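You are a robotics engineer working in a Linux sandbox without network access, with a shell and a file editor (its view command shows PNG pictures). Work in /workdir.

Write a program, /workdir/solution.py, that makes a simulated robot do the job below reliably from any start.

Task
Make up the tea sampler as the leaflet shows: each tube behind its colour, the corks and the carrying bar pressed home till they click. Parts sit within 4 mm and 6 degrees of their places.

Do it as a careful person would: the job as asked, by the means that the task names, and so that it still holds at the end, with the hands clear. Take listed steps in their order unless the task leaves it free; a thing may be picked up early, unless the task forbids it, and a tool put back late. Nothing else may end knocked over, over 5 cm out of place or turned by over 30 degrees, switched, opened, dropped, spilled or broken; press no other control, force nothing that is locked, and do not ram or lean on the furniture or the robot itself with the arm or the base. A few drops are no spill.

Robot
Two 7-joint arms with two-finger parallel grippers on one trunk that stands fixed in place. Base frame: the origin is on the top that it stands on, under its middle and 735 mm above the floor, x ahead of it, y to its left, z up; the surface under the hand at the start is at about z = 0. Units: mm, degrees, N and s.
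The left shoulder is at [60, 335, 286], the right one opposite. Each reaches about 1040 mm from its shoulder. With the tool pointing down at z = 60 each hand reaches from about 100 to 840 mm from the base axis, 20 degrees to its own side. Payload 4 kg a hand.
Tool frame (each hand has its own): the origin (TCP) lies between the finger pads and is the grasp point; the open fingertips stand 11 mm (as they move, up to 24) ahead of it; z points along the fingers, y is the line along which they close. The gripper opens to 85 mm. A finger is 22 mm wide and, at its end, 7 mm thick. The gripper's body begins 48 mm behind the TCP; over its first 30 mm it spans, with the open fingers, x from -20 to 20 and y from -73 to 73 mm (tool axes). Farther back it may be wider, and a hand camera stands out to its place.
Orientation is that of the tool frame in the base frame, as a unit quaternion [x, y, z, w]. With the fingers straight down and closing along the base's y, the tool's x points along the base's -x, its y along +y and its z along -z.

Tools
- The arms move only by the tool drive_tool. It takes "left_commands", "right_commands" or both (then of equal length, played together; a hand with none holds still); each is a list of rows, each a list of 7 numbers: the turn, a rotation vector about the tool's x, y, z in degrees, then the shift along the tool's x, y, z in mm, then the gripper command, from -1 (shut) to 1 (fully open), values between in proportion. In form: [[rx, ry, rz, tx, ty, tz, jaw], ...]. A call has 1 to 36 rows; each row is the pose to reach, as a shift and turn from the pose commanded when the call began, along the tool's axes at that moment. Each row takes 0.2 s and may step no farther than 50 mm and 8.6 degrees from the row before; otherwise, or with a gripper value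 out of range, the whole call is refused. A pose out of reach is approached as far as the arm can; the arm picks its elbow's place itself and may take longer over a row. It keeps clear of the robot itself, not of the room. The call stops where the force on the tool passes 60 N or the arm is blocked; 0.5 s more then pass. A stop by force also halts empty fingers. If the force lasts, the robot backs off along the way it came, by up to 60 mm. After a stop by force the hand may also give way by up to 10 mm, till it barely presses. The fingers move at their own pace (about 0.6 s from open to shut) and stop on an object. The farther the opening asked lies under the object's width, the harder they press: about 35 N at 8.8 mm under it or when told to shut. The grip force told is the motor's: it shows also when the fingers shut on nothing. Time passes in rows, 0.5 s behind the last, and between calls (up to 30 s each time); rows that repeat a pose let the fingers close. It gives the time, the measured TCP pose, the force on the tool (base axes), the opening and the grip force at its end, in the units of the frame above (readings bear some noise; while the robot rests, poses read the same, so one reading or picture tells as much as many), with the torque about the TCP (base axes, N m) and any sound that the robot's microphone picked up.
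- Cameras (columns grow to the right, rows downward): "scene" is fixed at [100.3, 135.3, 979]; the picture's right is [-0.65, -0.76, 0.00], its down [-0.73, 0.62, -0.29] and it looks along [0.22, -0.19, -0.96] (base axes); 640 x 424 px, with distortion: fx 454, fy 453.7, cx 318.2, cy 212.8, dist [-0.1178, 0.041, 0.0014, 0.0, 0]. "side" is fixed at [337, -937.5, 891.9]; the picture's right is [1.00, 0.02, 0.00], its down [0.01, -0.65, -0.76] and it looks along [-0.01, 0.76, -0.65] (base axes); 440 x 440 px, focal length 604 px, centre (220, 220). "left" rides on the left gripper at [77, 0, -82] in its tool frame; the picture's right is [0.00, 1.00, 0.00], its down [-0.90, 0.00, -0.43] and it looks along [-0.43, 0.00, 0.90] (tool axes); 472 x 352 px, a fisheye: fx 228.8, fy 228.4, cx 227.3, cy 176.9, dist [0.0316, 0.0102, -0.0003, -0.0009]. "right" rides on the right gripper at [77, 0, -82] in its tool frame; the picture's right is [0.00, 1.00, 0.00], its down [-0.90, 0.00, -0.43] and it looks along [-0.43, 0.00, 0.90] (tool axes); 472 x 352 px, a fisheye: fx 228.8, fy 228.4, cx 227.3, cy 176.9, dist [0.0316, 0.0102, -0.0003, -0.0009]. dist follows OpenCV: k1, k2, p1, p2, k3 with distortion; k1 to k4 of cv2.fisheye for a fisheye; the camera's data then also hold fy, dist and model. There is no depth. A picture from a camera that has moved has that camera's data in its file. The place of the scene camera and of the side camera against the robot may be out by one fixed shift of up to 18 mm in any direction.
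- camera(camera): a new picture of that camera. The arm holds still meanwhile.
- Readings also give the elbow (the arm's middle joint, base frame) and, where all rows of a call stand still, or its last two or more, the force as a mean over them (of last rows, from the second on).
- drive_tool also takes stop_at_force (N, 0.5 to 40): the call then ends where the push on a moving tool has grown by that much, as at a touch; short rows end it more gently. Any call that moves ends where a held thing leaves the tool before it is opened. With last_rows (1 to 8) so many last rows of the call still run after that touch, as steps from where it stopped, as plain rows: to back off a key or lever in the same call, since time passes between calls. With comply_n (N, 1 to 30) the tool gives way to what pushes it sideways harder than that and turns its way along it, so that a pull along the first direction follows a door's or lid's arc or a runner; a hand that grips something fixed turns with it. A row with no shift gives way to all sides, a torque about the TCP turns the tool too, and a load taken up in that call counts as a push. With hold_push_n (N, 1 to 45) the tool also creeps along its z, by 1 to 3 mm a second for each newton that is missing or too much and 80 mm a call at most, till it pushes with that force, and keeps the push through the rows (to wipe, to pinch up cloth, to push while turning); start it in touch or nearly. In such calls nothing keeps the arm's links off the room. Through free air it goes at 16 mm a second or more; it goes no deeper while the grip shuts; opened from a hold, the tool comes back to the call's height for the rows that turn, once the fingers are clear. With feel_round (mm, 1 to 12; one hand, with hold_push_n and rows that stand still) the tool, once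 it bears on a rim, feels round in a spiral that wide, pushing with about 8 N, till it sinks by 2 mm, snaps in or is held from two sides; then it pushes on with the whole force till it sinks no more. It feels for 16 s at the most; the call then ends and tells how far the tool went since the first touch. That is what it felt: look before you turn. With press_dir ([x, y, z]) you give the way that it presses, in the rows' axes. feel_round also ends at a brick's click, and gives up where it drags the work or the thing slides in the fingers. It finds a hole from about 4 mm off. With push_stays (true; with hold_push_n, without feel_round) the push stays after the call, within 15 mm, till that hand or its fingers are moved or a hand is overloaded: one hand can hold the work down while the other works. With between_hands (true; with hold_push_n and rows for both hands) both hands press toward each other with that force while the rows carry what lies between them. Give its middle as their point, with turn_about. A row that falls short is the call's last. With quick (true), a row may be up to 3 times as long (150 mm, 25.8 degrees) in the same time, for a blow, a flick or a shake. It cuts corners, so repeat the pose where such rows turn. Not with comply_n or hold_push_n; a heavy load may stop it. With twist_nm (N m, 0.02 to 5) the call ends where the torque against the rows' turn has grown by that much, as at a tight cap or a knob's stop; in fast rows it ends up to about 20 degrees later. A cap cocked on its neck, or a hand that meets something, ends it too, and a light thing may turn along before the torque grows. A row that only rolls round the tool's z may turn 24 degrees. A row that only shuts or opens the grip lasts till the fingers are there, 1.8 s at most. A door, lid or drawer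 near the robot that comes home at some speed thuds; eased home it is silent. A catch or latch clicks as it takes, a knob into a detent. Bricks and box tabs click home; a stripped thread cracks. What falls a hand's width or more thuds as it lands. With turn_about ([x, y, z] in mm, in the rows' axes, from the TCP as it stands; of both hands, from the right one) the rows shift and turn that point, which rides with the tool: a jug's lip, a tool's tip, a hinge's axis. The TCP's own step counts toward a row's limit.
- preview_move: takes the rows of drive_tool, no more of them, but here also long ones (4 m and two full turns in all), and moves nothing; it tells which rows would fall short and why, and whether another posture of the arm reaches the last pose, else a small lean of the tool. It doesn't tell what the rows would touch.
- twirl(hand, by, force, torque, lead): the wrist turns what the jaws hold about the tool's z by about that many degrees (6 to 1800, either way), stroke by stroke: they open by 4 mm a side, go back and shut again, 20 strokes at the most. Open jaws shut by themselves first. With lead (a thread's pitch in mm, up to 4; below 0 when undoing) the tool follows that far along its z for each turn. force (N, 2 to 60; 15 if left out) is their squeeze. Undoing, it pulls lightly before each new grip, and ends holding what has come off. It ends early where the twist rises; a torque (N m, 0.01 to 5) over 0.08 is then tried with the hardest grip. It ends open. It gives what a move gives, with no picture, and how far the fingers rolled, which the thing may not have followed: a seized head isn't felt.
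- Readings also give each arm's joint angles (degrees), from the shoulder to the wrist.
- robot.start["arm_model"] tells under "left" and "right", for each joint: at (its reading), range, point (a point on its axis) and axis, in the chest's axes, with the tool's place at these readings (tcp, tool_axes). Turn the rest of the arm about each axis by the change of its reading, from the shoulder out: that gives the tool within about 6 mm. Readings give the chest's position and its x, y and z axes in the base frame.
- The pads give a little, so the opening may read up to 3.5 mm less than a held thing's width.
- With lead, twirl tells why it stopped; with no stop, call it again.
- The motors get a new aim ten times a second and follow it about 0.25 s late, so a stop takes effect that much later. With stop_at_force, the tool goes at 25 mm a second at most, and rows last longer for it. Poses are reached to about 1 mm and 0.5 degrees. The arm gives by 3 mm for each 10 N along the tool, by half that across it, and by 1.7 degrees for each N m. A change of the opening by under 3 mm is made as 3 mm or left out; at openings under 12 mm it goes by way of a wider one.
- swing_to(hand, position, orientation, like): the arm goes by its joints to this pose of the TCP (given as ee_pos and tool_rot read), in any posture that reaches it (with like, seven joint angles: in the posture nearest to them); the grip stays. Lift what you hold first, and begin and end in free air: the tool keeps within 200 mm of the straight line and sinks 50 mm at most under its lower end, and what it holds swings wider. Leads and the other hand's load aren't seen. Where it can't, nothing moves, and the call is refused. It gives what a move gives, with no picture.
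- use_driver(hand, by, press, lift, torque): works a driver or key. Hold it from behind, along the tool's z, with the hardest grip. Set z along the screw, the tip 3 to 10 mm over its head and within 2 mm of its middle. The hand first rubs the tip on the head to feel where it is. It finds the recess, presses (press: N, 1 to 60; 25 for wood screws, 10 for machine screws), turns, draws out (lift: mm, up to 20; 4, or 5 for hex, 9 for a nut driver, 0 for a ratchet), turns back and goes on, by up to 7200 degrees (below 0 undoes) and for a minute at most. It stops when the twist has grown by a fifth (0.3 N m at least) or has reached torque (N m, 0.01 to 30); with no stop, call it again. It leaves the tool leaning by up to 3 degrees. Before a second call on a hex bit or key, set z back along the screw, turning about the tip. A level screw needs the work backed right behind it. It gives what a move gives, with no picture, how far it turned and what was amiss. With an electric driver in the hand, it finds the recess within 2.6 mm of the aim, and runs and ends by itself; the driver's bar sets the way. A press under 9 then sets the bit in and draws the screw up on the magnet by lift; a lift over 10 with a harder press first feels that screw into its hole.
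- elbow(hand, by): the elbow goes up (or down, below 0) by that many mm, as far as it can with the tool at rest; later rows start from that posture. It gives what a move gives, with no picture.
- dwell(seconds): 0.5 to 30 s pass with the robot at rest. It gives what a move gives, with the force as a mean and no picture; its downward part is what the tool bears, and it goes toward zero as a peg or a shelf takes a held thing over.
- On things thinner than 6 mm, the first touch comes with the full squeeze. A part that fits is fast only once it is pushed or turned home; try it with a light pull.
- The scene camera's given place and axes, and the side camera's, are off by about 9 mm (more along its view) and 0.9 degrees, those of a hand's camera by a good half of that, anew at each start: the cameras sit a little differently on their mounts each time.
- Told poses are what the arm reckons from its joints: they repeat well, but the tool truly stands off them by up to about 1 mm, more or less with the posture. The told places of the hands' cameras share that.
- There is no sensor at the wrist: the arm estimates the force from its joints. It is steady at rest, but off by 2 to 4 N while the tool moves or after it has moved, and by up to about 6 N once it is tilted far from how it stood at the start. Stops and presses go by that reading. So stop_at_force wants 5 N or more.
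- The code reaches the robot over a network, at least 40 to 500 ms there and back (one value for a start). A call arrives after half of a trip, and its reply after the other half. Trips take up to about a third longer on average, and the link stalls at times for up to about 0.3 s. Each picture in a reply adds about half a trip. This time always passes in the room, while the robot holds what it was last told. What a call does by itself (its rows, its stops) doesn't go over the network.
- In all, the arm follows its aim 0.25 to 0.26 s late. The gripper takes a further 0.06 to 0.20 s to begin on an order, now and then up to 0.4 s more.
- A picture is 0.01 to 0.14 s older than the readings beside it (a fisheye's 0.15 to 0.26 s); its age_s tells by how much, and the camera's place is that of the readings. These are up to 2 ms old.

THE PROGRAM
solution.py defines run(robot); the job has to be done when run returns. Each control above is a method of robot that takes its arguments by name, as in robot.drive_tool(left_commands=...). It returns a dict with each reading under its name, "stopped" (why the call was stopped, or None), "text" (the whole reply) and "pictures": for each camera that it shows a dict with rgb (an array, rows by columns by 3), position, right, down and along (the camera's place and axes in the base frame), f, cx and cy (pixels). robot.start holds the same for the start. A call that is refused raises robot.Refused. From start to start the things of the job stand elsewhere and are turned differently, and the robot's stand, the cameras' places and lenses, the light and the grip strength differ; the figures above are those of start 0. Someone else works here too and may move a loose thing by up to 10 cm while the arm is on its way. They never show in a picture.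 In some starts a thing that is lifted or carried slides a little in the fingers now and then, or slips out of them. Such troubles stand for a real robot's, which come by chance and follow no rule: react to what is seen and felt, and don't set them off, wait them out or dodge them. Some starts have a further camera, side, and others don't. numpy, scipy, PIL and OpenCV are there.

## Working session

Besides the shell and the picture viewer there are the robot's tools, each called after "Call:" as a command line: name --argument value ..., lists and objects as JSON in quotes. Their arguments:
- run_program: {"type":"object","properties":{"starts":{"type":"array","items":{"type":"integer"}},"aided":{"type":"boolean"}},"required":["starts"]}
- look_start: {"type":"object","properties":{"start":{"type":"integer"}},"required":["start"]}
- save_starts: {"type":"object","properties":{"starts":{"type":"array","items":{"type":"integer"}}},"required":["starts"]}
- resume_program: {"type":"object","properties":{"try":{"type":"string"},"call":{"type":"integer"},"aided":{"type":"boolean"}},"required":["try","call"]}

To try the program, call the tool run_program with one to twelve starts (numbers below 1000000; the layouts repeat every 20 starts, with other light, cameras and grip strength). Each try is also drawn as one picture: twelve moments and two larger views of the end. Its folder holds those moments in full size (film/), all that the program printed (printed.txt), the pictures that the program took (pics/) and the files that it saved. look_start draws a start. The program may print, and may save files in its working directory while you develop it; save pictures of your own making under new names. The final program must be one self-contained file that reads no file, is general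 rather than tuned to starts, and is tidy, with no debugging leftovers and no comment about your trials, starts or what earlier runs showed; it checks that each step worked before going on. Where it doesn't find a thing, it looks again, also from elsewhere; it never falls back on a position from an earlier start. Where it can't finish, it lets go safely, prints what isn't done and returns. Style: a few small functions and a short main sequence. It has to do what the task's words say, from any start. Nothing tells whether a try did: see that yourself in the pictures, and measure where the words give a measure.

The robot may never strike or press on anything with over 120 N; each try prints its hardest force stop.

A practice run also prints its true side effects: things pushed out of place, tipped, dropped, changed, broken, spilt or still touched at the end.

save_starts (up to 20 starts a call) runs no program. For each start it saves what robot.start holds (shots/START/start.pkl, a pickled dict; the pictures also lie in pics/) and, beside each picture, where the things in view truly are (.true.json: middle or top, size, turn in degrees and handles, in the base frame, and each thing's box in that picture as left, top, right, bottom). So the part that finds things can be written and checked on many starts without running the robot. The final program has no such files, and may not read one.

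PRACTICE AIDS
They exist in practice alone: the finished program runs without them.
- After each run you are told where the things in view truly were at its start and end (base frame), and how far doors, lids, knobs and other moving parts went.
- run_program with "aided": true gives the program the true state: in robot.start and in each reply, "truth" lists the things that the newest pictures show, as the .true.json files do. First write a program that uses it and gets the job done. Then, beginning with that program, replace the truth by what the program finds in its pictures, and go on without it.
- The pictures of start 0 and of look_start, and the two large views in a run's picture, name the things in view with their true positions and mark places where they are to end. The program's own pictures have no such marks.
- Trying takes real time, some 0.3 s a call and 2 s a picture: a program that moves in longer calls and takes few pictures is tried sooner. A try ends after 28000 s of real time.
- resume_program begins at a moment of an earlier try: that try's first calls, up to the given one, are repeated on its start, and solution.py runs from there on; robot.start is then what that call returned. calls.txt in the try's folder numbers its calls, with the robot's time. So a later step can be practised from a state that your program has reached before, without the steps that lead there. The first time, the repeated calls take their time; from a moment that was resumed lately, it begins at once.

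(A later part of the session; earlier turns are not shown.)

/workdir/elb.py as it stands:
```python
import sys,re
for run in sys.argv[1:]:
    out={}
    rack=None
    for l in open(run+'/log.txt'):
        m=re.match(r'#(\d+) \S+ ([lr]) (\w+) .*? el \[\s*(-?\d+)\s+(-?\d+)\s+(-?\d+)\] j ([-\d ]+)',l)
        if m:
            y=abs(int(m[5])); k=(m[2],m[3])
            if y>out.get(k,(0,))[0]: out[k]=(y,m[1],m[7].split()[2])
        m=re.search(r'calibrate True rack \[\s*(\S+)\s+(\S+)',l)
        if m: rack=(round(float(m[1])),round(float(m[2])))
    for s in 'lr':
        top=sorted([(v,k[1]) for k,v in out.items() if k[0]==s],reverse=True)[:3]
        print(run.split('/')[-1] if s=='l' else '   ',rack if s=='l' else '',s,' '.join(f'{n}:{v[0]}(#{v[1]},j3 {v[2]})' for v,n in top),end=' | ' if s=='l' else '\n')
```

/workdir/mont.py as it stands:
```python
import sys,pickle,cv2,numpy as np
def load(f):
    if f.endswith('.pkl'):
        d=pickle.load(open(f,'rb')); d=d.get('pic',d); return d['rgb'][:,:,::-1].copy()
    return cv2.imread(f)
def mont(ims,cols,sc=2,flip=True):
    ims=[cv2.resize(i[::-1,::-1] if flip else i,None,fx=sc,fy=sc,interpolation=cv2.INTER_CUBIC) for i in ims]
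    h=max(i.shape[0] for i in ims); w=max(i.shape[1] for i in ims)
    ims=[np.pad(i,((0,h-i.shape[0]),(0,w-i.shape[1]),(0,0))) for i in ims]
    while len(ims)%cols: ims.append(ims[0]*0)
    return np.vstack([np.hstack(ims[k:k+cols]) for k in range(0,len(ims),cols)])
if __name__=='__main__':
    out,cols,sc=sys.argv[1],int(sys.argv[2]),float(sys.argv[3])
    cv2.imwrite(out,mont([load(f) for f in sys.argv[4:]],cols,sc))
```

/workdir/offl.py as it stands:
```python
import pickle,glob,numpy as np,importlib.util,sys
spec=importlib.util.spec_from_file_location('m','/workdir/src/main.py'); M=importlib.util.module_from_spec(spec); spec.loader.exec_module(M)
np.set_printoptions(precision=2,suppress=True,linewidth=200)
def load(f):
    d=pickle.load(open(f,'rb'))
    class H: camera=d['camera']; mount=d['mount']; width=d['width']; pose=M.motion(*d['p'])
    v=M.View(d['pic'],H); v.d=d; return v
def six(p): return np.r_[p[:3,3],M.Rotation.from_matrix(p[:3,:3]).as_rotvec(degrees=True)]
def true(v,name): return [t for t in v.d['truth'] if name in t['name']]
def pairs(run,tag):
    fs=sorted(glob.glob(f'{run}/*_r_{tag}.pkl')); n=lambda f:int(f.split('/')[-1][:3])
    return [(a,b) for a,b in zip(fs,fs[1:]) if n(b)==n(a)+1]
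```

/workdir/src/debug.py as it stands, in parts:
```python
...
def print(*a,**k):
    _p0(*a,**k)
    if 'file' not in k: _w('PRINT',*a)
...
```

Call:
run_program --starts '[108,109,111,110,116,101,105,106,100,117,128,129]' --aided true

```text
start 108: the program ran to its end; ended at 514 s after 357 calls; force stops 0; side effects: none; picture: runs/026_start108/film.png
truly, at the start (base frame, mm): hole plate middle [261.0, 63.0, 21.0], turned 99.0 degrees; green tea tube middle [241.0, 246.0, 57.0], turned -90.0 degrees; yellow tea tube middle [241.0, 366.0, 57.0], turned -90.0 degrees; red tea tube middle [341.0, 276.0, 57.0], turned -90.0 degrees; blue tea tube middle [241.0, 306.0, 57.0], turned -90.0 degrees; white tea tube middle [341.0, 336.0, 57.0], turned -90.0 degrees; cork middle [251.0, -154.0, 22.0], turned -90.0 degrees; cork middle [251.0, -214.0, 22.0], turned -90.0 degrees; cork middle [251.0, -274.0, 22.0], turned -90.0 degrees; cork middle [331.0, -184.0, 22.0], turned -90.0 degrees; cork middle [331.0, -244.0, 22.0], turned -90.0 degrees; carrying bar middle [191.0, 46.0, 26.0], turned -90.0 degrees; sampler leaflet middle [567.0, -100.0, 133.0], turned -91.0 degrees; sampler rack middle [364.0, 46.0, 79.0], turned -90.0 degrees; sampler work board middle [301.0, 46.0, 16.0], turned -90.0 degrees
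truly, at the end (base frame, mm): hole plate middle [371.0, 46.0, 71.0], turned 90.0 degrees; green tea tube middle [372.0, 132.0, 75.0], turned -90.0 degrees; yellow tea tube middle [371.0, 88.0, 75.0], turned -90.0 degrees; red tea tube middle [371.0, 45.0, 75.0], turned -90.0 degrees; blue tea tube middle [371.0, 2.0, 75.0], turned -90.0 degrees; white tea tube middle [371.0, -40.0, 75.0], turned -90.0 degrees; cork middle [371.0, -40.0, 123.0], turned -90.0 degrees; cork middle [371.0, 88.0, 123.0], turned -150.0 degrees; cork middle [372.0, 132.0, 123.0], turned -119.0 degrees; cork middle [371.0, 2.0, 123.0], turned -90.0 degrees; cork middle [371.0, 45.0, 123.0], turned -90.0 degrees; carrying bar middle [371.0, 46.0, 147.0], turned -90.0 degrees; sampler leaflet middle [567.0, -100.0, 133.0], turned -91.0 degrees; sampler work board middle [301.0, 46.0, 16.0], turned -90.0 degrees; sampler rack middle [364.0, 46.0, 79.0], turned -90.0 degrees
All parts are in their places.

start 109: the program ran to its end; ended at 528 s after 344 calls; force stops 0; side effects: none; picture: runs/026_start109/film.png
truly, at the start (base frame, mm): hole plate middle [261.0, 46.0, 21.0], turned -90.0 degrees; green tea tube middle [241.0, 246.0, 57.0], turned -90.0 degrees; yellow tea tube middle [241.0, 366.0, 57.0], turned -90.0 degrees; red tea tube middle [341.0, 276.0, 57.0], turned -90.0 degrees; blue tea tube middle [241.0, 306.0, 57.0], turned -90.0 degrees; white tea tube middle [341.0, 336.0, 57.0], turned -90.0 degrees; cork middle [251.0, -154.0, 22.0], turned -90.0 degrees; cork middle [259.0, -214.0, 22.0], turned -33.0 degrees; cork middle [251.0, -274.0, 22.0], turned -90.0 degrees; cork middle [331.0, -184.0, 22.0], turned -90.0 degrees; cork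 middle [341.0, -235.0, 22.0], turned -87.0 degrees; carrying bar middle [191.0, 46.0, 26.0], turned -90.0 degrees; sampler leaflet middle [566.0, -74.0, 133.0], turned -90.0 degrees; sampler rack middle [364.0, 46.0, 79.0], turned -90.0 degrees; sampler work board middle [301.0, 46.0, 16.0], turned -90.0 degrees
truly, at the end (base frame, mm): hole plate middle [371.0, 46.0, 71.0], turned -90.0 degrees; green tea tube middle [371.0, 131.0, 75.0], turned -90.0 degrees; yellow tea tube middle [371.0, 88.0, 75.0], turned -90.0 degrees; red tea tube middle [371.0, 45.0, 75.0], turned -82.0 degrees; blue tea tube middle [372.0, 3.0, 75.0], turned -90.0 degrees; white tea tube middle [370.0, -41.0, 75.0], turned -79.0 degrees; cork middle [372.0, 3.0, 123.0], turned -90.0 degrees; cork middle [371.0, 88.0, 123.0], turned -93.0 degrees; cork middle [371.0, 131.0, 123.0], turned -150.0 degrees; cork middle [370.0, -41.0, 123.0], turned -90.0 degrees; cork middle [371.0, 45.0, 123.0], turned -87.0 degrees; carrying bar middle [371.0, 46.0, 147.0], turned -90.0 degrees; sampler leaflet middle [566.0, -74.0, 133.0], turned -90.0 degrees; sampler work board middle [301.0, 46.0, 16.0], turned -90.0 degrees; sampler rack middle [364.0, 46.0, 79.0], turned -90.0 degrees
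All parts are in their places.

start 111: the program ran to its end; ended at 526 s after 373 calls; force stops 0; side effects: none; picture: runs/026_start111/film.png
truly, at the start (base frame, mm): hole plate middle [263.0, 13.0, 21.0], turned -92.0 degrees; green tea tube middle [241.0, 196.0, 57.0], turned -90.0 degrees; yellow tea tube middle [241.0, 316.0, 57.0], turned -90.0 degrees; red tea tube middle [341.0, 226.0, 57.0], turned -90.0 degrees; blue tea tube middle [241.0, 256.0, 57.0], turned -90.0 degrees; white tea tube middle [341.0, 286.0, 57.0], turned -90.0 degrees; cork middle [236.0, -194.0, 22.0], turned -42.0 degrees; cork middle [251.0, -264.0, 22.0], turned -90.0 degrees; cork middle [251.0, -324.0, 22.0], turned -90.0 degrees; cork middle [331.0, -234.0, 22.0], turned -90.0 degrees; cork middle [331.0, -294.0, 22.0], turned -90.0 degrees; carrying bar middle [191.0, -4.0, 26.0], turned -90.0 degrees; sampler leaflet middle [574.0, -116.0, 133.0], turned -92.0 degrees; sampler rack middle [363.0, -4.0, 79.0], turned -90.0 degrees; sampler work board middle [301.0, -4.0, 16.0], turned -90.0 degrees
truly, at the end (base frame, mm): hole plate middle [371.0, -4.0, 71.0], turned -90.0 degrees; green tea tube middle [371.0, 82.0, 75.0], turned -90.0 degrees; yellow tea tube middle [371.0, 39.0, 75.0], turned -90.0 degrees; red tea tube middle [372.0, -3.0, 75.0], turned -90.0 degrees; blue tea tube middle [371.0, -46.0, 75.0], turned -90.0 degrees; white tea tube middle [372.0, -90.0, 75.0], turned -90.0 degrees; cork middle [371.0, -46.0, 123.0], turned -101.0 degrees; cork middle [372.0, -3.0, 123.0], turned -151.0 degrees; cork middle [371.0, 82.0, 123.0], turned -119.0 degrees; cork middle [372.0, -90.0, 123.0], turned -90.0 degrees; cork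 middle [371.0, 39.0, 123.0], turned -90.0 degrees; carrying bar middle [371.0, -4.0, 147.0], turned -90.0 degrees; sampler leaflet middle [574.0, -116.0, 133.0], turned -92.0 degrees; sampler work board middle [301.0, -4.0, 16.0], turned -90.0 degrees; sampler rack middle [364.0, -4.0, 79.0], turned -90.0 degrees
All parts are in their places.

start 110: the program ran to its end; ended at 644 s after 404 calls; force stops 0; side effects: none; picture: runs/026_start110/film.png
truly, at the start (base frame, mm): hole plate middle [311.0, -104.0, 21.0], turned -90.0 degrees; green tea tube middle [291.0, 96.0, 57.0], turned -90.0 degrees; yellow tea tube middle [291.0, 216.0, 57.0], turned -90.0 degrees; red tea tube middle [391.0, 126.0, 57.0], turned -90.0 degrees; blue tea tube middle [291.0, 156.0, 57.0], turned -90.0 degrees; white tea tube middle [391.0, 186.0, 57.0], turned -90.0 degrees; cork middle [301.0, -304.0, 22.0], turned -90.0 degrees; cork middle [301.0, -364.0, 22.0], turned -90.0 degrees; cork middle [301.0, -424.0, 22.0], turned -90.0 degrees; cork middle [381.0, -334.0, 22.0], turned -90.0 degrees; cork middle [381.0, -394.0, 22.0], turned -90.0 degrees; carrying bar middle [241.0, -104.0, 26.0], turned -90.0 degrees; sampler rack middle [413.0, -104.0, 79.0], turned -90.0 degrees; sampler work board middle [351.0, -104.0, 16.0], turned -90.0 degrees; sampler leaflet middle [626.0, -223.0, 133.0], turned -91.0 degrees
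truly, at the end (base frame, mm): hole plate middle [422.0, -103.0, 71.0], turned -90.0 degrees; green tea tube middle [422.0, -18.0, 75.0], turned -88.0 degrees; yellow tea tube middle [422.0, -61.0, 75.0], turned -89.0 degrees; red tea tube middle [421.0, -104.0, 75.0], turned -95.0 degrees; blue tea tube middle [422.0, -147.0, 75.0], turned -90.0 degrees; white tea tube middle [422.0, -190.0, 75.0], turned -90.0 degrees; cork middle [422.0, -147.0, 123.0], turned -91.0 degrees; cork middle [422.0, -61.0, 123.0], turned -90.0 degrees; cork middle [422.0, -18.0, 123.0], turned -88.0 degrees; cork middle [422.0, -190.0, 123.0], turned -90.0 degrees; cork middle [422.0, -103.0, 123.0], turned -101.0 degrees; carrying bar middle [468.0, -59.0, 18.0], turned -89.0 degrees; sampler rack middle [414.0, -104.0, 79.0], turned -90.0 degrees; sampler work board middle [351.0, -104.0, 16.0], turned -90.0 degrees; sampler leaflet middle [626.0, -223.0, 133.0], turned -91.0 degrees
carrying bar: the right arm fell short
carrying bar: none is in sight
carrying bar: none is in sight
carrying bar: none is in sight
carrying bar: none is in sight
carrying bar: none is in sight
carrying bar: the right arm fell short
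Stopped (no success with the carrying bar). Not done: carrying bar.

start 116: the program ran to its end; ended at 542 s after 351 calls; force stops 0; side effects: none; picture: runs/026_start116/film.png
truly, at the start (base frame, mm): hole plate middle [311.0, -104.0, 21.0], turned -90.0 degrees; green tea tube middle [291.0, 96.0, 57.0], turned -90.0 degrees; yellow tea tube middle [291.0, 216.0, 57.0], turned -90.0 degrees; red tea tube middle [391.0, 126.0, 57.0], turned -90.0 degrees; blue tea tube middle [291.0, 156.0, 57.0], turned -90.0 degrees; white tea tube middle [391.0, 186.0, 57.0], turned -90.0 degrees; cork middle [297.0, -316.0, 22.0], turned 103.0 degrees; cork middle [301.0, -364.0, 22.0], turned -90.0 degrees; cork middle [301.0, -424.0, 22.0], turned -90.0 degrees; cork middle [381.0, -334.0, 22.0], turned -90.0 degrees; cork middle [381.0, -394.0, 22.0], turned -90.0 degrees; carrying bar middle [241.0, -104.0, 26.0], turned -90.0 degrees; sampler leaflet middle [616.0, -224.0, 133.0], turned -90.0 degrees; sampler rack middle [413.0, -104.0, 79.0], turned -90.0 degrees; sampler work board middle [351.0, -104.0, 16.0], turned -90.0 degrees
truly, at the end (base frame, mm): hole plate middle [422.0, -104.0, 71.0], turned -90.0 degrees; green tea tube middle [422.0, -18.0, 75.0], turned -90.0 degrees; yellow tea tube middle [422.0, -61.0, 75.0], turned -90.0 degrees; red tea tube middle [422.0, -103.0, 75.0], turned -90.0 degrees; blue tea tube middle [422.0, -147.0, 75.0], turned -90.0 degrees; white tea tube middle [422.0, -190.0, 75.0], turned -90.0 degrees; cork middle [422.0, -190.0, 123.0], turned 74.0 degrees; cork middle [422.0, -103.0, 123.0], turned -90.0 degrees; cork middle [422.0, -18.0, 123.0], turned -90.0 degrees; cork middle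 [422.0, -147.0, 123.0], turned -90.0 degrees; cork middle [422.0, -61.0, 123.0], turned -90.0 degrees; carrying bar middle [421.0, -104.0, 147.0], turned -90.0 degrees; sampler leaflet middle [616.0, -224.0, 133.0], turned -90.0 degrees; sampler work board middle [351.0, -104.0, 16.0], turned -90.0 degrees; sampler rack middle [414.0, -104.0, 79.0], turned -90.0 degrees
All parts are in their places.

start 101: the program ran to its end; ended at 552 s after 346 calls; force stops 0; side effects: none; picture: runs/026_start101/film.png
truly, at the start (base frame, mm): hole plate middle [317.0, 30.0, 21.0], turned -82.0 degrees; green tea tube middle [291.0, 246.0, 57.0], turned -90.0 degrees; yellow tea tube middle [291.0, 366.0, 57.0], turned -90.0 degrees; red tea tube middle [391.0, 276.0, 57.0], turned -90.0 degrees; blue tea tube middle [291.0, 306.0, 57.0], turned -90.0 degrees; white tea tube middle [391.0, 336.0, 57.0], turned -90.0 degrees; cork middle [315.0, -146.0, 22.0], turned -95.0 degrees; cork middle [301.0, -214.0, 22.0], turned -90.0 degrees; cork middle [301.0, -274.0, 22.0], turned -90.0 degrees; cork middle [381.0, -184.0, 22.0], turned -90.0 degrees; cork middle [381.0, -244.0, 22.0], turned -90.0 degrees; carrying bar middle [241.0, 46.0, 26.0], turned -90.0 degrees; sampler work board middle [351.0, 46.0, 16.0], turned -90.0 degrees; sampler rack middle [414.0, 46.0, 79.0], turned -90.0 degrees; sampler leaflet middle [627.0, -57.0, 133.0], turned -90.0 degrees
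truly, at the end (base frame, mm): hole plate middle [422.0, 47.0, 71.0], turned -90.0 degrees; green tea tube middle [422.0, 132.0, 75.0], turned -90.0 degrees; yellow tea tube middle [422.0, 90.0, 75.0], turned -90.0 degrees; red tea tube middle [422.0, 47.0, 75.0], turned -90.0 degrees; blue tea tube middle [421.0, 3.0, 75.0], turned -90.0 degrees; white tea tube middle [421.0, -39.0, 75.0], turned -90.0 degrees; cork middle [422.0, 46.0, 123.0], turned -96.0 degrees; cork middle [421.0, 3.0, 123.0], turned -90.0 degrees; cork middle [422.0, 132.0, 123.0], turned -90.0 degrees; cork middle [421.0, -39.0, 123.0], turned -90.0 degrees; cork middle [422.0, 90.0, 123.0], turned -90.0 degrees; carrying bar middle [421.0, 46.0, 147.0], turned -90.0 degrees; sampler leaflet middle [627.0, -57.0, 133.0], turned -90.0 degrees; sampler work board middle [351.0, 46.0, 16.0], turned -90.0 degrees; sampler rack middle [414.0, 46.0, 79.0], turned -90.0 degrees
All parts are in their places.

start 105: the program ran to its end; ended at 571 s after 360 calls; force stops 0; side effects: none; picture: runs/026_start105/film.png
truly, at the start (base frame, mm): hole plate middle [330.0, 9.0, 18.0], turned -89.0 degrees; green tea tube middle [291.0, 246.0, 57.0], turned -90.0 degrees; yellow tea tube middle [291.0, 366.0, 57.0], turned -90.0 degrees; red tea tube middle [391.0, 276.0, 57.0], turned -90.0 degrees; blue tea tube middle [291.0, 306.0, 57.0], turned -90.0 degrees; white tea tube middle [391.0, 336.0, 57.0], turned -90.0 degrees; cork middle [292.0, -160.0, 22.0], turned 127.0 degrees; cork middle [301.0, -214.0, 22.0], turned -90.0 degrees; cork middle [283.0, -269.0, 22.0], turned 51.0 degrees; cork middle [381.0, -184.0, 22.0], turned -90.0 degrees; cork middle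 [381.0, -244.0, 22.0], turned -90.0 degrees; carrying bar middle [241.0, 46.0, 26.0], turned -90.0 degrees; sampler leaflet middle [623.0, -84.0, 133.0], turned -89.0 degrees; sampler work board middle [351.0, 46.0, 16.0], turned -90.0 degrees; sampler rack middle [414.0, 46.0, 79.0], turned -90.0 degrees
truly, at the end (base frame, mm): hole plate middle [422.0, 46.0, 71.0], turned -90.0 degrees; green tea tube middle [422.0, 132.0, 75.0], turned -90.0 degrees; yellow tea tube middle [422.0, 89.0, 75.0], turned -90.0 degrees; red tea tube middle [422.0, 46.0, 75.0], turned -90.0 degrees; blue tea tube middle [422.0, 3.0, 75.0], turned -90.0 degrees; white tea tube middle [422.0, -40.0, 75.0], turned -90.0 degrees; cork middle [422.0, 3.0, 123.0], turned 148.0 degrees; cork middle [422.0, 46.0, 123.0], turned -90.0 degrees; cork middle [422.0, 132.0, 123.0], turned -9.0 degrees; cork middle [422.0, -40.0, 123.0], turned -90.0 degrees; cork middle [422.0, 89.0, 123.0], turned -90.0 degrees; carrying bar middle [421.0, 46.0, 147.0], turned -90.0 degrees; sampler leaflet middle [623.0, -84.0, 133.0], turned -89.0 degrees; sampler work board middle [351.0, 46.0, 16.0], turned -90.0 degrees; sampler rack middle [414.0, 46.0, 79.0], turned -90.0 degrees
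cork: none is in sight
All parts are in their places.

start 106: the program ran to its end; ended at 517 s after 350 calls; force stops 0; side effects: none; picture: runs/026_start106/film.png
truly, at the start (base frame, mm): hole plate middle [311.0, -54.0, 21.0], turned -90.0 degrees; green tea tube middle [291.0, 146.0, 57.0], turned -90.0 degrees; yellow tea tube middle [291.0, 266.0, 57.0], turned -90.0 degrees; red tea tube middle [391.0, 176.0, 57.0], turned -90.0 degrees; blue tea tube middle [291.0, 206.0, 57.0], turned -90.0 degrees; white tea tube middle [391.0, 236.0, 57.0], turned -90.0 degrees; cork middle [301.0, -254.0, 22.0], turned -90.0 degrees; cork middle [316.0, -316.0, 22.0], turned -94.0 degrees; cork middle [301.0, -374.0, 22.0], turned -90.0 degrees; cork middle [378.0, -295.0, 22.0], turned 24.0 degrees; cork middle [381.0, -344.0, 22.0], turned -90.0 degrees; carrying bar middle [241.0, -54.0, 26.0], turned -90.0 degrees; sampler rack middle [413.0, -54.0, 79.0], turned -90.0 degrees; sampler work board middle [351.0, -54.0, 16.0], turned -90.0 degrees; sampler leaflet middle [622.0, -205.0, 133.0], turned -91.0 degrees
truly, at the end (base frame, mm): hole plate middle [421.0, -53.0, 71.0], turned -90.0 degrees; green tea tube middle [421.0, 32.0, 75.0], turned -90.0 degrees; yellow tea tube middle [421.0, -11.0, 75.0], turned -90.0 degrees; red tea tube middle [420.0, -54.0, 75.0], turned -90.0 degrees; blue tea tube middle [420.0, -97.0, 75.0], turned -90.0 degrees; white tea tube middle [421.0, -140.0, 75.0], turned -90.0 degrees; cork middle [420.0, -97.0, 123.0], turned -90.0 degrees; cork middle [420.0, -54.0, 123.0], turned -95.0 degrees; cork middle [421.0, 32.0, 123.0], turned -90.0 degrees; cork middle [421.0, -140.0, 123.0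], turned 25.0 degrees; cork middle [421.0, -11.0, 123.0], turned -90.0 degrees; carrying bar middle [421.0, -54.0, 147.0], turned -90.0 degrees; sampler leaflet middle [622.0, -205.0, 133.0], turned -91.0 degrees; sampler work board middle [351.0, -54.0, 16.0], turned -90.0 degrees; sampler rack middle [414.0, -54.0, 79.0], turned -90.0 degrees
All parts are in their places.

start 100: the program ran to its end; ended at 527 s after 367 calls; force stops 0; side effects: none; picture: runs/026_start100/film.png
truly, at the start (base frame, mm): hole plate middle [311.0, -4.0, 21.0], turned -90.0 degrees; green tea tube middle [291.0, 196.0, 57.0], turned -90.0 degrees; yellow tea tube middle [291.0, 316.0, 57.0], turned -90.0 degrees; red tea tube middle [391.0, 226.0, 57.0], turned -90.0 degrees; blue tea tube middle [291.0, 256.0, 57.0], turned -90.0 degrees; white tea tube middle [391.0, 286.0, 57.0], turned -90.0 degrees; cork middle [297.0, -191.0, 22.0], turned 29.0 degrees; cork middle [301.0, -264.0, 22.0], turned -90.0 degrees; cork middle [301.0, -324.0, 22.0], turned -90.0 degrees; cork middle [381.0, -234.0, 22.0], turned -90.0 degrees; cork middle [381.0, -294.0, 22.0], turned -90.0 degrees; carrying bar middle [241.0, -4.0, 26.0], turned -90.0 degrees; sampler leaflet middle [614.0, -133.0, 133.0], turned -90.0 degrees; sampler rack middle [413.0, -4.0, 79.0], turned -90.0 degrees; sampler work board middle [351.0, -4.0, 16.0], turned -90.0 degrees
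truly, at the end (base frame, mm): hole plate middle [422.0, -4.0, 71.0], turned -90.0 degrees; green tea tube middle [421.0, 81.0, 75.0], turned -90.0 degrees; yellow tea tube middle [421.0, 39.0, 75.0], turned -90.0 degrees; red tea tube middle [422.0, -4.0, 75.0], turned -90.0 degrees; blue tea tube middle [422.0, -47.0, 75.0], turned -90.0 degrees; white tea tube middle [422.0, -90.0, 75.0], turned -90.0 degrees; cork middle [422.0, -47.0, 123.0], turned 29.0 degrees; cork middle [422.0, -4.0, 123.0], turned -90.0 degrees; cork middle [421.0, 81.0, 123.0], turned -90.0 degrees; cork middle [422.0, -90.0, 123.0], turned -90.0 degrees; cork middle [421.0, 39.0, 123.0], turned -90.0 degrees; carrying bar middle [421.0, -4.0, 147.0], turned -90.0 degrees; sampler leaflet middle [614.0, -133.0, 133.0], turned -90.0 degrees; sampler work board middle [351.0, -4.0, 16.0], turned -90.0 degrees; sampler rack middle [414.0, -4.0, 79.0], turned -90.0 degrees
All parts are in their places.

start 117: the program ran to its end; ended at 572 s after 362 calls; force stops 0; side effects: none; picture: runs/026_start117/film.png
truly, at the start (base frame, mm): hole plate middle [311.0, -54.0, 21.0], turned -90.0 degrees; green tea tube middle [291.0, 146.0, 57.0], turned -90.0 degrees; yellow tea tube middle [291.0, 266.0, 57.0], turned -90.0 degrees; red tea tube middle [391.0, 176.0, 57.0], turned -90.0 degrees; blue tea tube middle [291.0, 206.0, 57.0], turned -90.0 degrees; white tea tube middle [391.0, 236.0, 57.0], turned -90.0 degrees; cork middle [301.0, -254.0, 22.0], turned -90.0 degrees; cork middle [301.0, -314.0, 22.0], turned -90.0 degrees; cork middle [319.0, -392.0, 22.0], turned 149.0 degrees; cork middle [397.0, -282.0, 22.0], turned 87.0 degrees; cork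 middle [388.0, -356.0, 22.0], turned -132.0 degrees; carrying bar middle [241.0, -54.0, 26.0], turned -90.0 degrees; sampler rack middle [413.0, -54.0, 79.0], turned -90.0 degrees; sampler leaflet middle [629.0, -171.0, 133.0], turned -89.0 degrees; sampler work board middle [351.0, -54.0, 16.0], turned -90.0 degrees
truly, at the end (base frame, mm): hole plate middle [422.0, -54.0, 71.0], turned -90.0 degrees; green tea tube middle [421.0, 32.0, 75.0], turned -90.0 degrees; yellow tea tube middle [422.0, -11.0, 75.0], turned -80.0 degrees; red tea tube middle [422.0, -54.0, 75.0], turned -90.0 degrees; blue tea tube middle [422.0, -97.0, 75.0], turned -90.0 degrees; white tea tube middle [421.0, -140.0, 75.0], turned -90.0 degrees; cork middle [421.0, -140.0, 123.0], turned -90.0 degrees; cork middle [422.0, -11.0, 123.0], turned -90.0 degrees; cork middle [421.0, 32.0, 123.0], turned 150.0 degrees; cork middle [422.0, -97.0, 123.0], turned 57.0 degrees; cork middle [422.0, -54.0, 123.0], turned -133.0 degrees; carrying bar middle [421.0, -54.0, 147.0], turned -90.0 degrees; sampler leaflet middle [629.0, -171.0, 133.0], turned -89.0 degrees; sampler work board middle [351.0, -54.0, 16.0], turned -90.0 degrees; sampler rack middle [414.0, -54.0, 79.0], turned -90.0 degrees
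carrying bar: it slipped from the fingers
All parts are in their places.

start 128: the program ran to its end; ended at 613 s after 346 calls; force stops 0; side effects: none; picture: runs/026_start128/film.png
truly, at the start (base frame, mm): hole plate middle [261.0, 63.0, 21.0], turned 99.0 degrees; green tea tube middle [241.0, 246.0, 57.0], turned -90.0 degrees; yellow tea tube middle [241.0, 366.0, 57.0], turned -90.0 degrees; red tea tube middle [341.0, 276.0, 57.0], turned -90.0 degrees; blue tea tube middle [241.0, 306.0, 57.0], turned -90.0 degrees; white tea tube middle [341.0, 336.0, 57.0], turned -90.0 degrees; cork middle [251.0, -154.0, 22.0], turned -90.0 degrees; cork middle [251.0, -214.0, 22.0], turned -90.0 degrees; cork middle [251.0, -274.0, 22.0], turned -90.0 degrees; cork middle [331.0, -184.0, 22.0], turned -90.0 degrees; cork middle [331.0, -244.0, 22.0], turned -90.0 degrees; carrying bar middle [191.0, 46.0, 26.0], turned -90.0 degrees; sampler leaflet middle [567.0, -100.0, 133.0], turned -91.0 degrees; sampler rack middle [364.0, 46.0, 79.0], turned -90.0 degrees; sampler work board middle [301.0, 46.0, 16.0], turned -90.0 degrees
truly, at the end (base frame, mm): hole plate middle [372.0, 46.0, 71.0], turned 90.0 degrees; green tea tube middle [372.0, 132.0, 75.0], turned -90.0 degrees; yellow tea tube middle [372.0, 89.0, 75.0], turned -90.0 degrees; red tea tube middle [372.0, 46.0, 75.0], turned -90.0 degrees; blue tea tube middle [372.0, 3.0, 75.0], turned -90.0 degrees; white tea tube middle [372.0, -40.0, 75.0], turned -90.0 degrees; cork middle [372.0, 3.0, 123.0], turned -90.0 degrees; cork middle [372.0, 46.0, 123.0], turned -150.0 degrees; cork middle [372.0, 132.0, 123.0], turned -150.0 degrees; cork middle [372.0, -40.0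, 123.0], turned -90.0 degrees; cork middle [372.0, 89.0, 123.0], turned -90.0 degrees; carrying bar middle [371.0, 46.0, 147.0], turned -90.0 degrees; sampler leaflet middle [567.0, -100.0, 133.0], turned -91.0 degrees; sampler work board middle [301.0, 46.0, 16.0], turned -90.0 degrees; sampler rack middle [364.0, 46.0, 79.0], turned -90.0 degrees
All parts are in their places.

start 129: the program ran to its end; ended at 738 s after 460 calls; force stops 5, the hardest at 91 N; side effects: none; picture: runs/026_start129/film.png
truly, at the start (base frame, mm): hole plate middle [261.0, 46.0, 21.0], turned -90.0 degrees; green tea tube middle [241.0, 246.0, 57.0], turned -90.0 degrees; yellow tea tube middle [241.0, 366.0, 57.0], turned -90.0 degrees; red tea tube middle [341.0, 276.0, 57.0], turned -90.0 degrees; blue tea tube middle [241.0, 306.0, 57.0], turned -90.0 degrees; white tea tube middle [341.0, 336.0, 57.0], turned -90.0 degrees; cork middle [251.0, -154.0, 22.0], turned -90.0 degrees; cork middle [259.0, -214.0, 22.0], turned -33.0 degrees; cork middle [251.0, -274.0, 22.0], turned -90.0 degrees; cork middle [331.0, -184.0, 22.0], turned -90.0 degrees; cork middle [341.0, -235.0, 22.0], turned -87.0 degrees; carrying bar middle [191.0, 46.0, 26.0], turned -90.0 degrees; sampler rack middle [364.0, 46.0, 79.0], turned -90.0 degrees; sampler work board middle [301.0, 46.0, 16.0], turned -90.0 degrees; sampler leaflet middle [566.0, -74.0, 133.0], turned -90.0 degrees
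truly, at the end (base frame, mm): hole plate middle [371.0, 47.0, 71.0], turned -90.0 degrees; green tea tube middle [370.0, 133.0, 75.0], turned -91.0 degrees; yellow tea tube middle [372.0, 89.0, 75.0], turned -90.0 degrees; red tea tube middle [372.0, 46.0, 75.0], turned -79.0 degrees; blue tea tube middle [372.0, 4.0, 75.0], turned -97.0 degrees; white tea tube middle [372.0, -40.0, 75.0], turned -90.0 degrees; cork middle [372.0, 4.0, 123.0], turned -91.0 degrees; cork middle [370.0, 133.0, 123.0], turned -41.0 degrees; cork middle [372.0, 89.0, 123.0], turned -151.0 degrees; cork middle [372.0, -40.0, 123.0], turned -89.0 degrees; cork middle [372.0, 46.0, 123.0], turned -82.0 degrees; carrying bar middle [371.0, 46.0, 147.0], turned -90.0 degrees; sampler leaflet middle [566.0, -74.0, 133.0], turned -90.0 degrees; sampler work board middle [301.0, 46.0, 16.0], turned -90.0 degrees; sampler rack middle [363.0, 46.0, 79.0], turned -90.0 degrees
cork: it slipped from the fingers
cork: stopped in row 4 (right hand): the force on the tool passed its limit at 64 N (the readings are from after the stop); the commanded pose is now the measured one
cork: stopped in row 4 (right hand): the force on the tool passed its limit at 60 N (the readings are from after the stop); the commanded pose is now the measured one
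cork: the fingers didn't get down to it
cork: stopped in row 4 (right hand): the force on the tool passed its limit at 60 N (the readings are from after the stop); the commanded pose is now the measured one
cork: stopped in row 4 (right hand): the force on the tool passed its limit at 91 N (the readings are from after the stop); the commanded pose is now the measured one
cork: the fingers didn't get down to it
cork: the fingers didn't get down to it
cork: none is in sight
cork: stopped in row 4 (right hand): the force on the tool passed its limit at 60 N (the readings are from after the stop); the commanded pose is now the measured one
cork: the fingers didn't get down to it
All parts are in their places.
```

```bash
cd /workdir && python3 summ.py runs/026* | cut -c1-600; python3 elb.py runs/026_start1{08,09,01,05,28,29} | cut -c1-260; grep -n "pick carrying" runs/026_start110/log.txt; n=$(grep -n "pick carrying" runs/026_start110/log.txt | head -1 | cut -d: -f1); sed -n "$((n-12)),$((n+32))p" runs/026_start110/log.txt | cut -c1-330
```

```text
026_start100 RIM cork [ 0.14 0.36 -0.22] |RIM cork [-0.03 0.41 -0.03] |RIM cork [ 0.44 0.8 -0.24] |SLID carrying bar[0.1, -0.0, -3.3, 0.9, 0.0, -0.0]
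026_start101 
026_start105 SLID cork[-0.4, 0.0, 2.4, 0.0, -0.0, -0.0]|cork: none is in sight|SLID cork[0.1, -0.0, 3.4, 0.0, -0.0, 0.0]|SLID carrying bar[0.3, -0.0, -5.9, 1.0, -0.0, 0.2]
026_start106 RIM cork [ 0.2  0.34 -0.49] |SLID carrying bar[0.1, 0.0, -4.0, -0.9, -0.0, 0.1]
026_start108 RIM cork [-0.1 -0.5 -1.91] |RIM cork [ 1.29 0.85 -1.32] 
026_start109 SLID carrying bar[0.8, -0.0, -2.9, -1.3, 0.0, -0.1]
026_start110 RIM cork [0.43 0.41 0.11] |SLID cork[1.0, -0.0, 2.5, -0.0, 0.0, -0.0]|SLID cork[0.7, 0.0, -4.3, 0.0, 0.0, 0.0]|RIM cork [-0.2  0.3  1.39] |SLID carrying bar[-0.5, -0.0, -6.8, 2.6, 0.0, -0.5]|NOCLICK|is_in_place carrying bar 0 False|carrying bar: the right arm fell short|carrying bar: none is in sight|carrying bar: none is in sight|carrying bar: none is in sight|carrying bar: none is in sight|carrying bar: none is in sight|carrying bar: the right arm fell short|Stopped (no success with the carrying bar). Not done: carrying b
026_start111 RIM tube [0.17 0.11 0.36] |RIM tube [ 0.39 -0.17 -0.67] |RIM tube [-0.17 -0.46 -1.2 ] |RIM tube [ 0.36 0.06 -0.19] |SLID carrying bar[-0.5, 0.0, -7.1, 1.0, 0.0, -0.0]
026_start116 RIM cork [ 0.51 0.72 -0.09] 
026_start117 #327 518.6 r line_up ['stopped in row 4 (right hand): the held thing left the tool; the com|carrying bar: it slipped from the fingers|is_in_place carrying bar 0 False|SLID carrying bar[-0.1, -0.0, -4.4, -1.3, -0.0, 0.1]
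026_start128 SLID carrying bar[0.2, 0.0, -2.5, -0.0, -0.0, 0.1]
026_start129 #273 445.8 r line_up ['head pan, tilt: [15.4, 68.8]', 'stopped in row 3 (right hand): the h|cork: it slipped from the fingers|is_in_place cork 43.0 False|#285 462.1 r inspect ['head pan, tilt: [15.4, 68.8]', 'stops so far: 1, the hardest at 64 N|cork: stopped in row 4 (right hand): the force on the tool passe|#293 473.9 r inspect ['head pan, tilt: [15.4, 68.8]', 'stops so far: 2, the hardest at 64 N|cork: stopped in row 4 (right hand): the force on the tool passe|cork: the fingers didn't get down to it|#312 502.2 r inspect ['head pan, tilt: [15.4, 68.8]', 'stops so far: 3, the har
026_start108 (370, 46) l pick:395(#142,j3 -29) find:386(#61,j3 -61) inspect:383(#138,j3 -33) |      r pick:407(#304,j3 -14) inspect:365(#301,j3 -10) find:352(#184,j3 -39)
026_start109 (372, 45) l pick:390(#142,j3 -26) inspect:380(#139,j3 -30) find:365(#62,j3 -46) |      r find:369(#211,j3 -52) line_up:357(#248,j3 -41) inspect:356(#241,j3 -40)
026_start101 (421, 46) l find:391(#65,j3 -44) pick:377(#72,j3 -31) inspect:377(#70,j3 -32) |      r run:411(#3,j3 -72) find:359(#188,j3 -36) park:357(#49,j3 -27)
026_start105 (422, 47) l run:452(#1,j3 -86) find:393(#65,j3 -45) pick:379(#72,j3 -32) |      r run:449(#3,j3 -73) find:366(#244,j3 -40) park:357(#49,j3 -27)
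026_start128 (372, 46) l find:406(#113,j3 -68) pick:395(#145,j3 -29) inspect:385(#142,j3 -33) |      r pick:373(#299,j3 -18) inspect:364(#297,j3 -20) find:354(#240,j3 -41)
026_start129 (371, 46) l find:420(#62,j3 -73) pick:410(#69,j3 -50) inspect:409(#67,j3 -52) |      r find:369(#211,j3 -51) inspect:363(#391,j3 -43) run:363(#3,j3 -48)
547:    pick carrying bar held [ 0.1   0.   -8.76  0.13 -0.13 90.06]
#333 PIC 075_r_find
    search (239,-104):0.85 (380,-110):0.68 (380,-80):0.64 (239,-53):0.60
    choose_grip turn -90 tilt -0 reach 300
#334 543.9 r inspect   [238.6, -104.0, 199.9] F [1.1, 2.1, -0.8] w 32.6 0.1 el [ 105 -311  704] j 30 7 -24 122 3 52 35 
#335 PIC 076_r_inspect
#336 545.7 r inspect   [238.3, -78.9, 88.9] F [0.1, -0.2, -1.5] w 32.6 0.1 el [ 194 -228  671] j 39 24 -19 129 16 30 19 
#337 PIC 077_r_inspect
    locate bar_outline [ 240.96 -104.     33.14   -0.46   -0.      0.06] score 0.84 d [ 2.22 -0.2  -0.86 -0.46  0.    0.02] TRUE carrying bar d [-0.04  0.   -0.86] yaw -90.0 tilt 0
#338 547.9 r pick   [240.3, -103.6, 68.0] F [1.1, 0.0, 0.0] w 32.6 0.1 el [ 205 -224  666] j 38 26 -17 134 18 23 20 
#339 550.0 r pick  {'stop_at_force': 8} [240.9, -103.9, 41.9] F [-0.1, -0.1, 0.2] w 32.6 0.0 el [ 220 -197  651] j 41 30 -13 135 21 17 17 
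#340 551.3 r pick   [241.0, -103.9, 41.9] F [-0.1, -0.4, -0.2] w 17.9 40.5 el [ 220 -197  651] j 41 30 -13 135 21 17 17 
#341 552.6 r pick   [240.6, -103.9, 72.4] F [0.4, 0.2, 0.8] w 17.9 40.3 el [ 203 -228  668] j 37 25 -18 133 18 24 20 
    pick carrying bar held [ 0.1   0.   -8.76  0.13 -0.13 90.06]
#342 554.3 r line_up   [240.6, -104.1, 200.1] F [0.8, 0.5, -0.6] w 17.9 40.0 el [ 108 -313  704] j 27 7 -27 122 4 52 34 
#343 556.2 r line_up   [421.0, -103.8, 199.8] F [0.0, 2.8, -0.1] w 17.9 41.1 el [ 220 -282  672] j 19 24 -18 99 8 59 50 
#344 PIC 078_r_line_up
    look_at_rack rack [ 421.01 -103.77    0.26] share 0.56
    locate bar_outline [ 420.45 -103.92  184.25    2.58   -0.06   -0.54] score 0.42 d [-0.54  0.   -6.8   2.65 -0.   -0.53] TRUE carrying bar d [-0.55  0.08 -7.75] yaw -90.0 tilt 0
    see_held carrying bar slid [-0.54 -0.   -6.8   2.65  0.   -0.53]
#345 558.0 r enter   [421.5, -103.1, 200.1] F [-0.1, -1.0, -0.7] w 17.9 40.7 el [ 224 -273  669] j 21 25 -18 98 11 61 48 
       err [-0.07 -0.15  0.1 ] [ 0.07 -0.18 -0.09]
#346 559.3 r enter  {'stop_at_force': 8} [421.5, -103.4, 190.4] F [2.1, 1.3, -1.1] w 17.9 40.4 el [ 228 -271  667] j 21 25 -18 98 11 60 48 
       err [-0.07 -0.45 -0.13] [ 0.07 -0.18 -0.09]
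#347 563.8 r enter  {'stop_at_force': 5} [421.4, -103.1, 176.5] F [2.3, 1.1, -1.0] w 17.9 40.6 el [ 234 -267  664] j 22 26 -17 100 12 57 47 
       err [-0.17 -0.15 -0.03] [ 0.07 -0.18 -0.09]
    enter carrying bar True off [-0.15 -0.2  -5.03] clicked False
#348 565.5 r insert  {'stop_at_force': 8} [421.8, -102.7, 168.6] F [1.1, 1.2, 0.7] w 17.9 40.4 el [ 238 -265  661] j 22 27 -17 100 12 56 47 ['stopped in row 5 (right hand): touch']
#349 567.4 r press  {'hold_push_n': 12} [422.0, -102.5, 168.5] F [-2.7, 0.3, 12.0] w 17.9 40.8 el [ 238 -266  662] j 22 27 -17 100 12 56 47 
#350 569.4 r press  {'hold_push_n': 18} [422.0, -102.4, 168.5] F [-3.4, -1.3, 17.5] w 17.9 41.3 el [ 238 -265  662] j 22 27 -17 100 12 56 47 
#351 571.3 r press  {'hold_push_n': 24} [422.3, -102.3, 168.5] F [-4.0, -2.9, 22.4] w 17.9 40.2 el [ 238 -265  662] j 22 27 -17 100 12 56 47 
#352 573.2 r press  {'hold_push_n': 30} [422.7, -101.8, 168.6] F [-4.8, -2.8, 30.3] w 17.9 40.6 el [ 238 -265  662] j 22 27 -17 100 12 56 47 
#353 575.1 r press  {'hold_push_n': 38} [423.3, -101.5, 164.9] F [-2.9, -2.5, 34.6] w 17.9 40.7 el [ 240 -264  661] j 22 27 -17 101 12 55 46 
    press False
#354 577.5 r let_go   [423.1, -101.4, 164.8] F [2.2, 0.5, -0.7] w 30.1 0.0 el [ 239 -265  661] j 22 27 -17 101 12 55 46 
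#355 578.8 r is_in_place   [422.4, -102.5, 222.3] F [2.9, 1.3, -1.5] w 30.1 0.0 el [ 215 -278  674] j 20 23 -18 95 10 65 49 
#356 579.9 r is_in_place swing_to  [421.9, -102.7, 240.2] F [-0.2, 0.6, 0.8] w 30.1 0.1 el [ 203 -275  678] j 23 22 -14 93 8 67 51 
#357 581.0 r is_in_place   [420.6, -104.0, 230.5] F [2.4, -0.1, 2.3] w 30.1 0.0 el [ 201 -281  679] j 21 21 -14 96 6 64 53 
#358 PIC 079_r_is_in_place
    look_at_rack rack [ 420.82 -103.53    0.08] share 0.92
    locate bar_outline [ 424.17 -103.31  155.5     0.      0.      0.08] score 0.44 d [3.35 0.22 0.   0.   0.   0.  ] TRUE carrying bar d [  0.17  -0.31 -11.5 ] yaw -89.0 tilt 10
#359 582.5 r is_in_place   [405.1, -83.9, 230.2] F [2.7, 0.5, -0.6] w 30.1 0.0 el [ 198 -274  679] j 24 21 -15 96 6 64 49 
#360 PIC 080_r_is_in_place
    look_at_rack rack [ 420.73 -103.71   -0.03] share 0.97
    locate bar_outline [ 423.45 -103.21  155.5     0.      0.     -0.03] score 0.44 d [2.72 0.5  0.   0.   0.   0.  ] TRUE sampler rack d [9.45 0.79 6.5 ] yaw -90.0 tilt 0
    is_in_place carrying bar 0 False
```

```bash
cd /workdir && python3 mont.py v/a.png 2 1.5 runs/026_start110/07[789]*.pkl runs/026_start110/080*.pkl; python3 - <<'EOF'
from offl import *
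for f in sorted(glob.glob('runs/026_start110/0[78]*.pkl'))[7:16]:
    v=load(f); print(f[-22:],[(t['centre'],t['foot_top_z'],t['yaw'],t['tilt']) for t in true(v,'bar')])
EOF
n=$(grep -n "pick carrying" runs/026_start110/log.txt | head -1 | cut -d: -f1); sed -n "$((n+33)),$((n+56))p" runs/026_start110/log.txt | cut -c1-250
```

```text
t110/077_r_inspect.pkl [([241.0, -104.0, 26.0], [17.0, 34.0], -90.0, 0)]
t110/078_r_line_up.pkl [([421.0, -104.0, 183.0], [175.0, 192.0], -90.0, 0)]
/079_r_is_in_place.pkl [([424.0, -103.0, 152.0], [136.0, 167.0], -89.0, 10)]
/080_r_is_in_place.pkl [([424.0, -103.0, 152.0], [136.0, 167.0], -89.0, 10)]
tart110/081_r_find.pkl [([424.0, -103.0, 152.0], [136.0, 167.0], -89.0, 10)]
tart110/082_r_find.pkl [([424.0, -103.0, 152.0], [136.0, 167.0], -89.0, 10)]
t110/083_r_inspect.pkl [([424.0, -103.0, 152.0], [136.0, 167.0], -89.0, 10)]
tart110/084_r_find.pkl [([439.0, -103.0, 144.0], [130.0, 158.0], -82.0, 11)]
tart110/085_r_find.pkl [([439.0, -103.0, 144.0], [130.0, 158.0], -82.0, 11)]
#361 585.0 r find   [290.5, -153.7, 259.7] F [0.4, -0.1, 0.1] w 85.1 0.2 el [  71 -333  706] j 14 2 -23 114 1 64 97 
#362 PIC 081_r_find
#363 587.4 r find   [290.9, -153.6, 259.9] F [1.2, -0.2, -0.6] w 85.1 0.0 el [  72 -333  706] j 15 2 -22 114 1 64 52 
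#364 PIC 082_r_find
    search (380,-110):0.65 (380,-80):0.63 (380,-171):0.54 (363,-131):0.52
    choose_grip turn -90 tilt -0 reach 372
#365 590.3 r inspect   [363.4, -130.2, 199.8] F [1.4, -0.4, -0.2] w 31.7 0.1 el [ 173 -302  690] j 17 16 -20 110 7 55 48 
#366 PIC 083_r_inspect
#367 592.2 r inspect   [369.2, -104.0, 110.0] F [-3.5, -8.5, 43.9] w 32.3 3.3 el [ 224 -260  667] j 25 25 -16 119 15 34 36 
PRINT carrying bar: the right arm fell short
#368 593.9 r find   [373.8, -101.8, 218.2] F [1.3, 0.3, -2.3] w 31.7 0.0 el [ 182 -294  687] j 19 18 -22 104 8 59 45 
#369 595.0 r find swing_to  [373.5, -102.1, 240.0] F [2.3, 0.0, 1.9] w 31.7 0.0 el [ 172 -298  690] j 19 16 -22 102 7 63 46 
#370 597.3 r find   [350.7, -53.2, 280.3] F [1.5, 0.4, 1.2] w 85.1 0.0 el [ 179 -297  688] j 19 18 -33 94 10 72 82 
#371 PIC 084_r_find
#372 599.7 r find   [350.7, -53.4, 279.8] F [0.8, -0.3, -1.1] w 85.1 0.1 el [ 167 -287  690] j 25 16 -24 94 7 71 39 
#373 PIC 085_r_find
    search (380,-108):0.64 (380,-81):0.59 (380,-171):0.53 (380,-209):0.48
PRINT carrying bar: none is in sight
#374 603.1 r find   [320.9, -104.1, 240.2] F [-0.3, 1.4, 0.0] w 85.1 0.0 el [ 142 -316  698] j 14 12 -32 108 7 62 86 
#375 PIC 086_r_find
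#376 605.5 r find   [320.9, -103.3, 240.2] F [3.7, 1.5, -0.3] w 85.1 0.1 el [ 137 -309  699] j 20 11 -25 108 5 62 43 
#377 PIC 087_r_find
    search (380,-78):0.64 (380,-110):0.63 (380,-171):0.52 (380,-42):0.50
PRINT carrying bar: none is in sight
```

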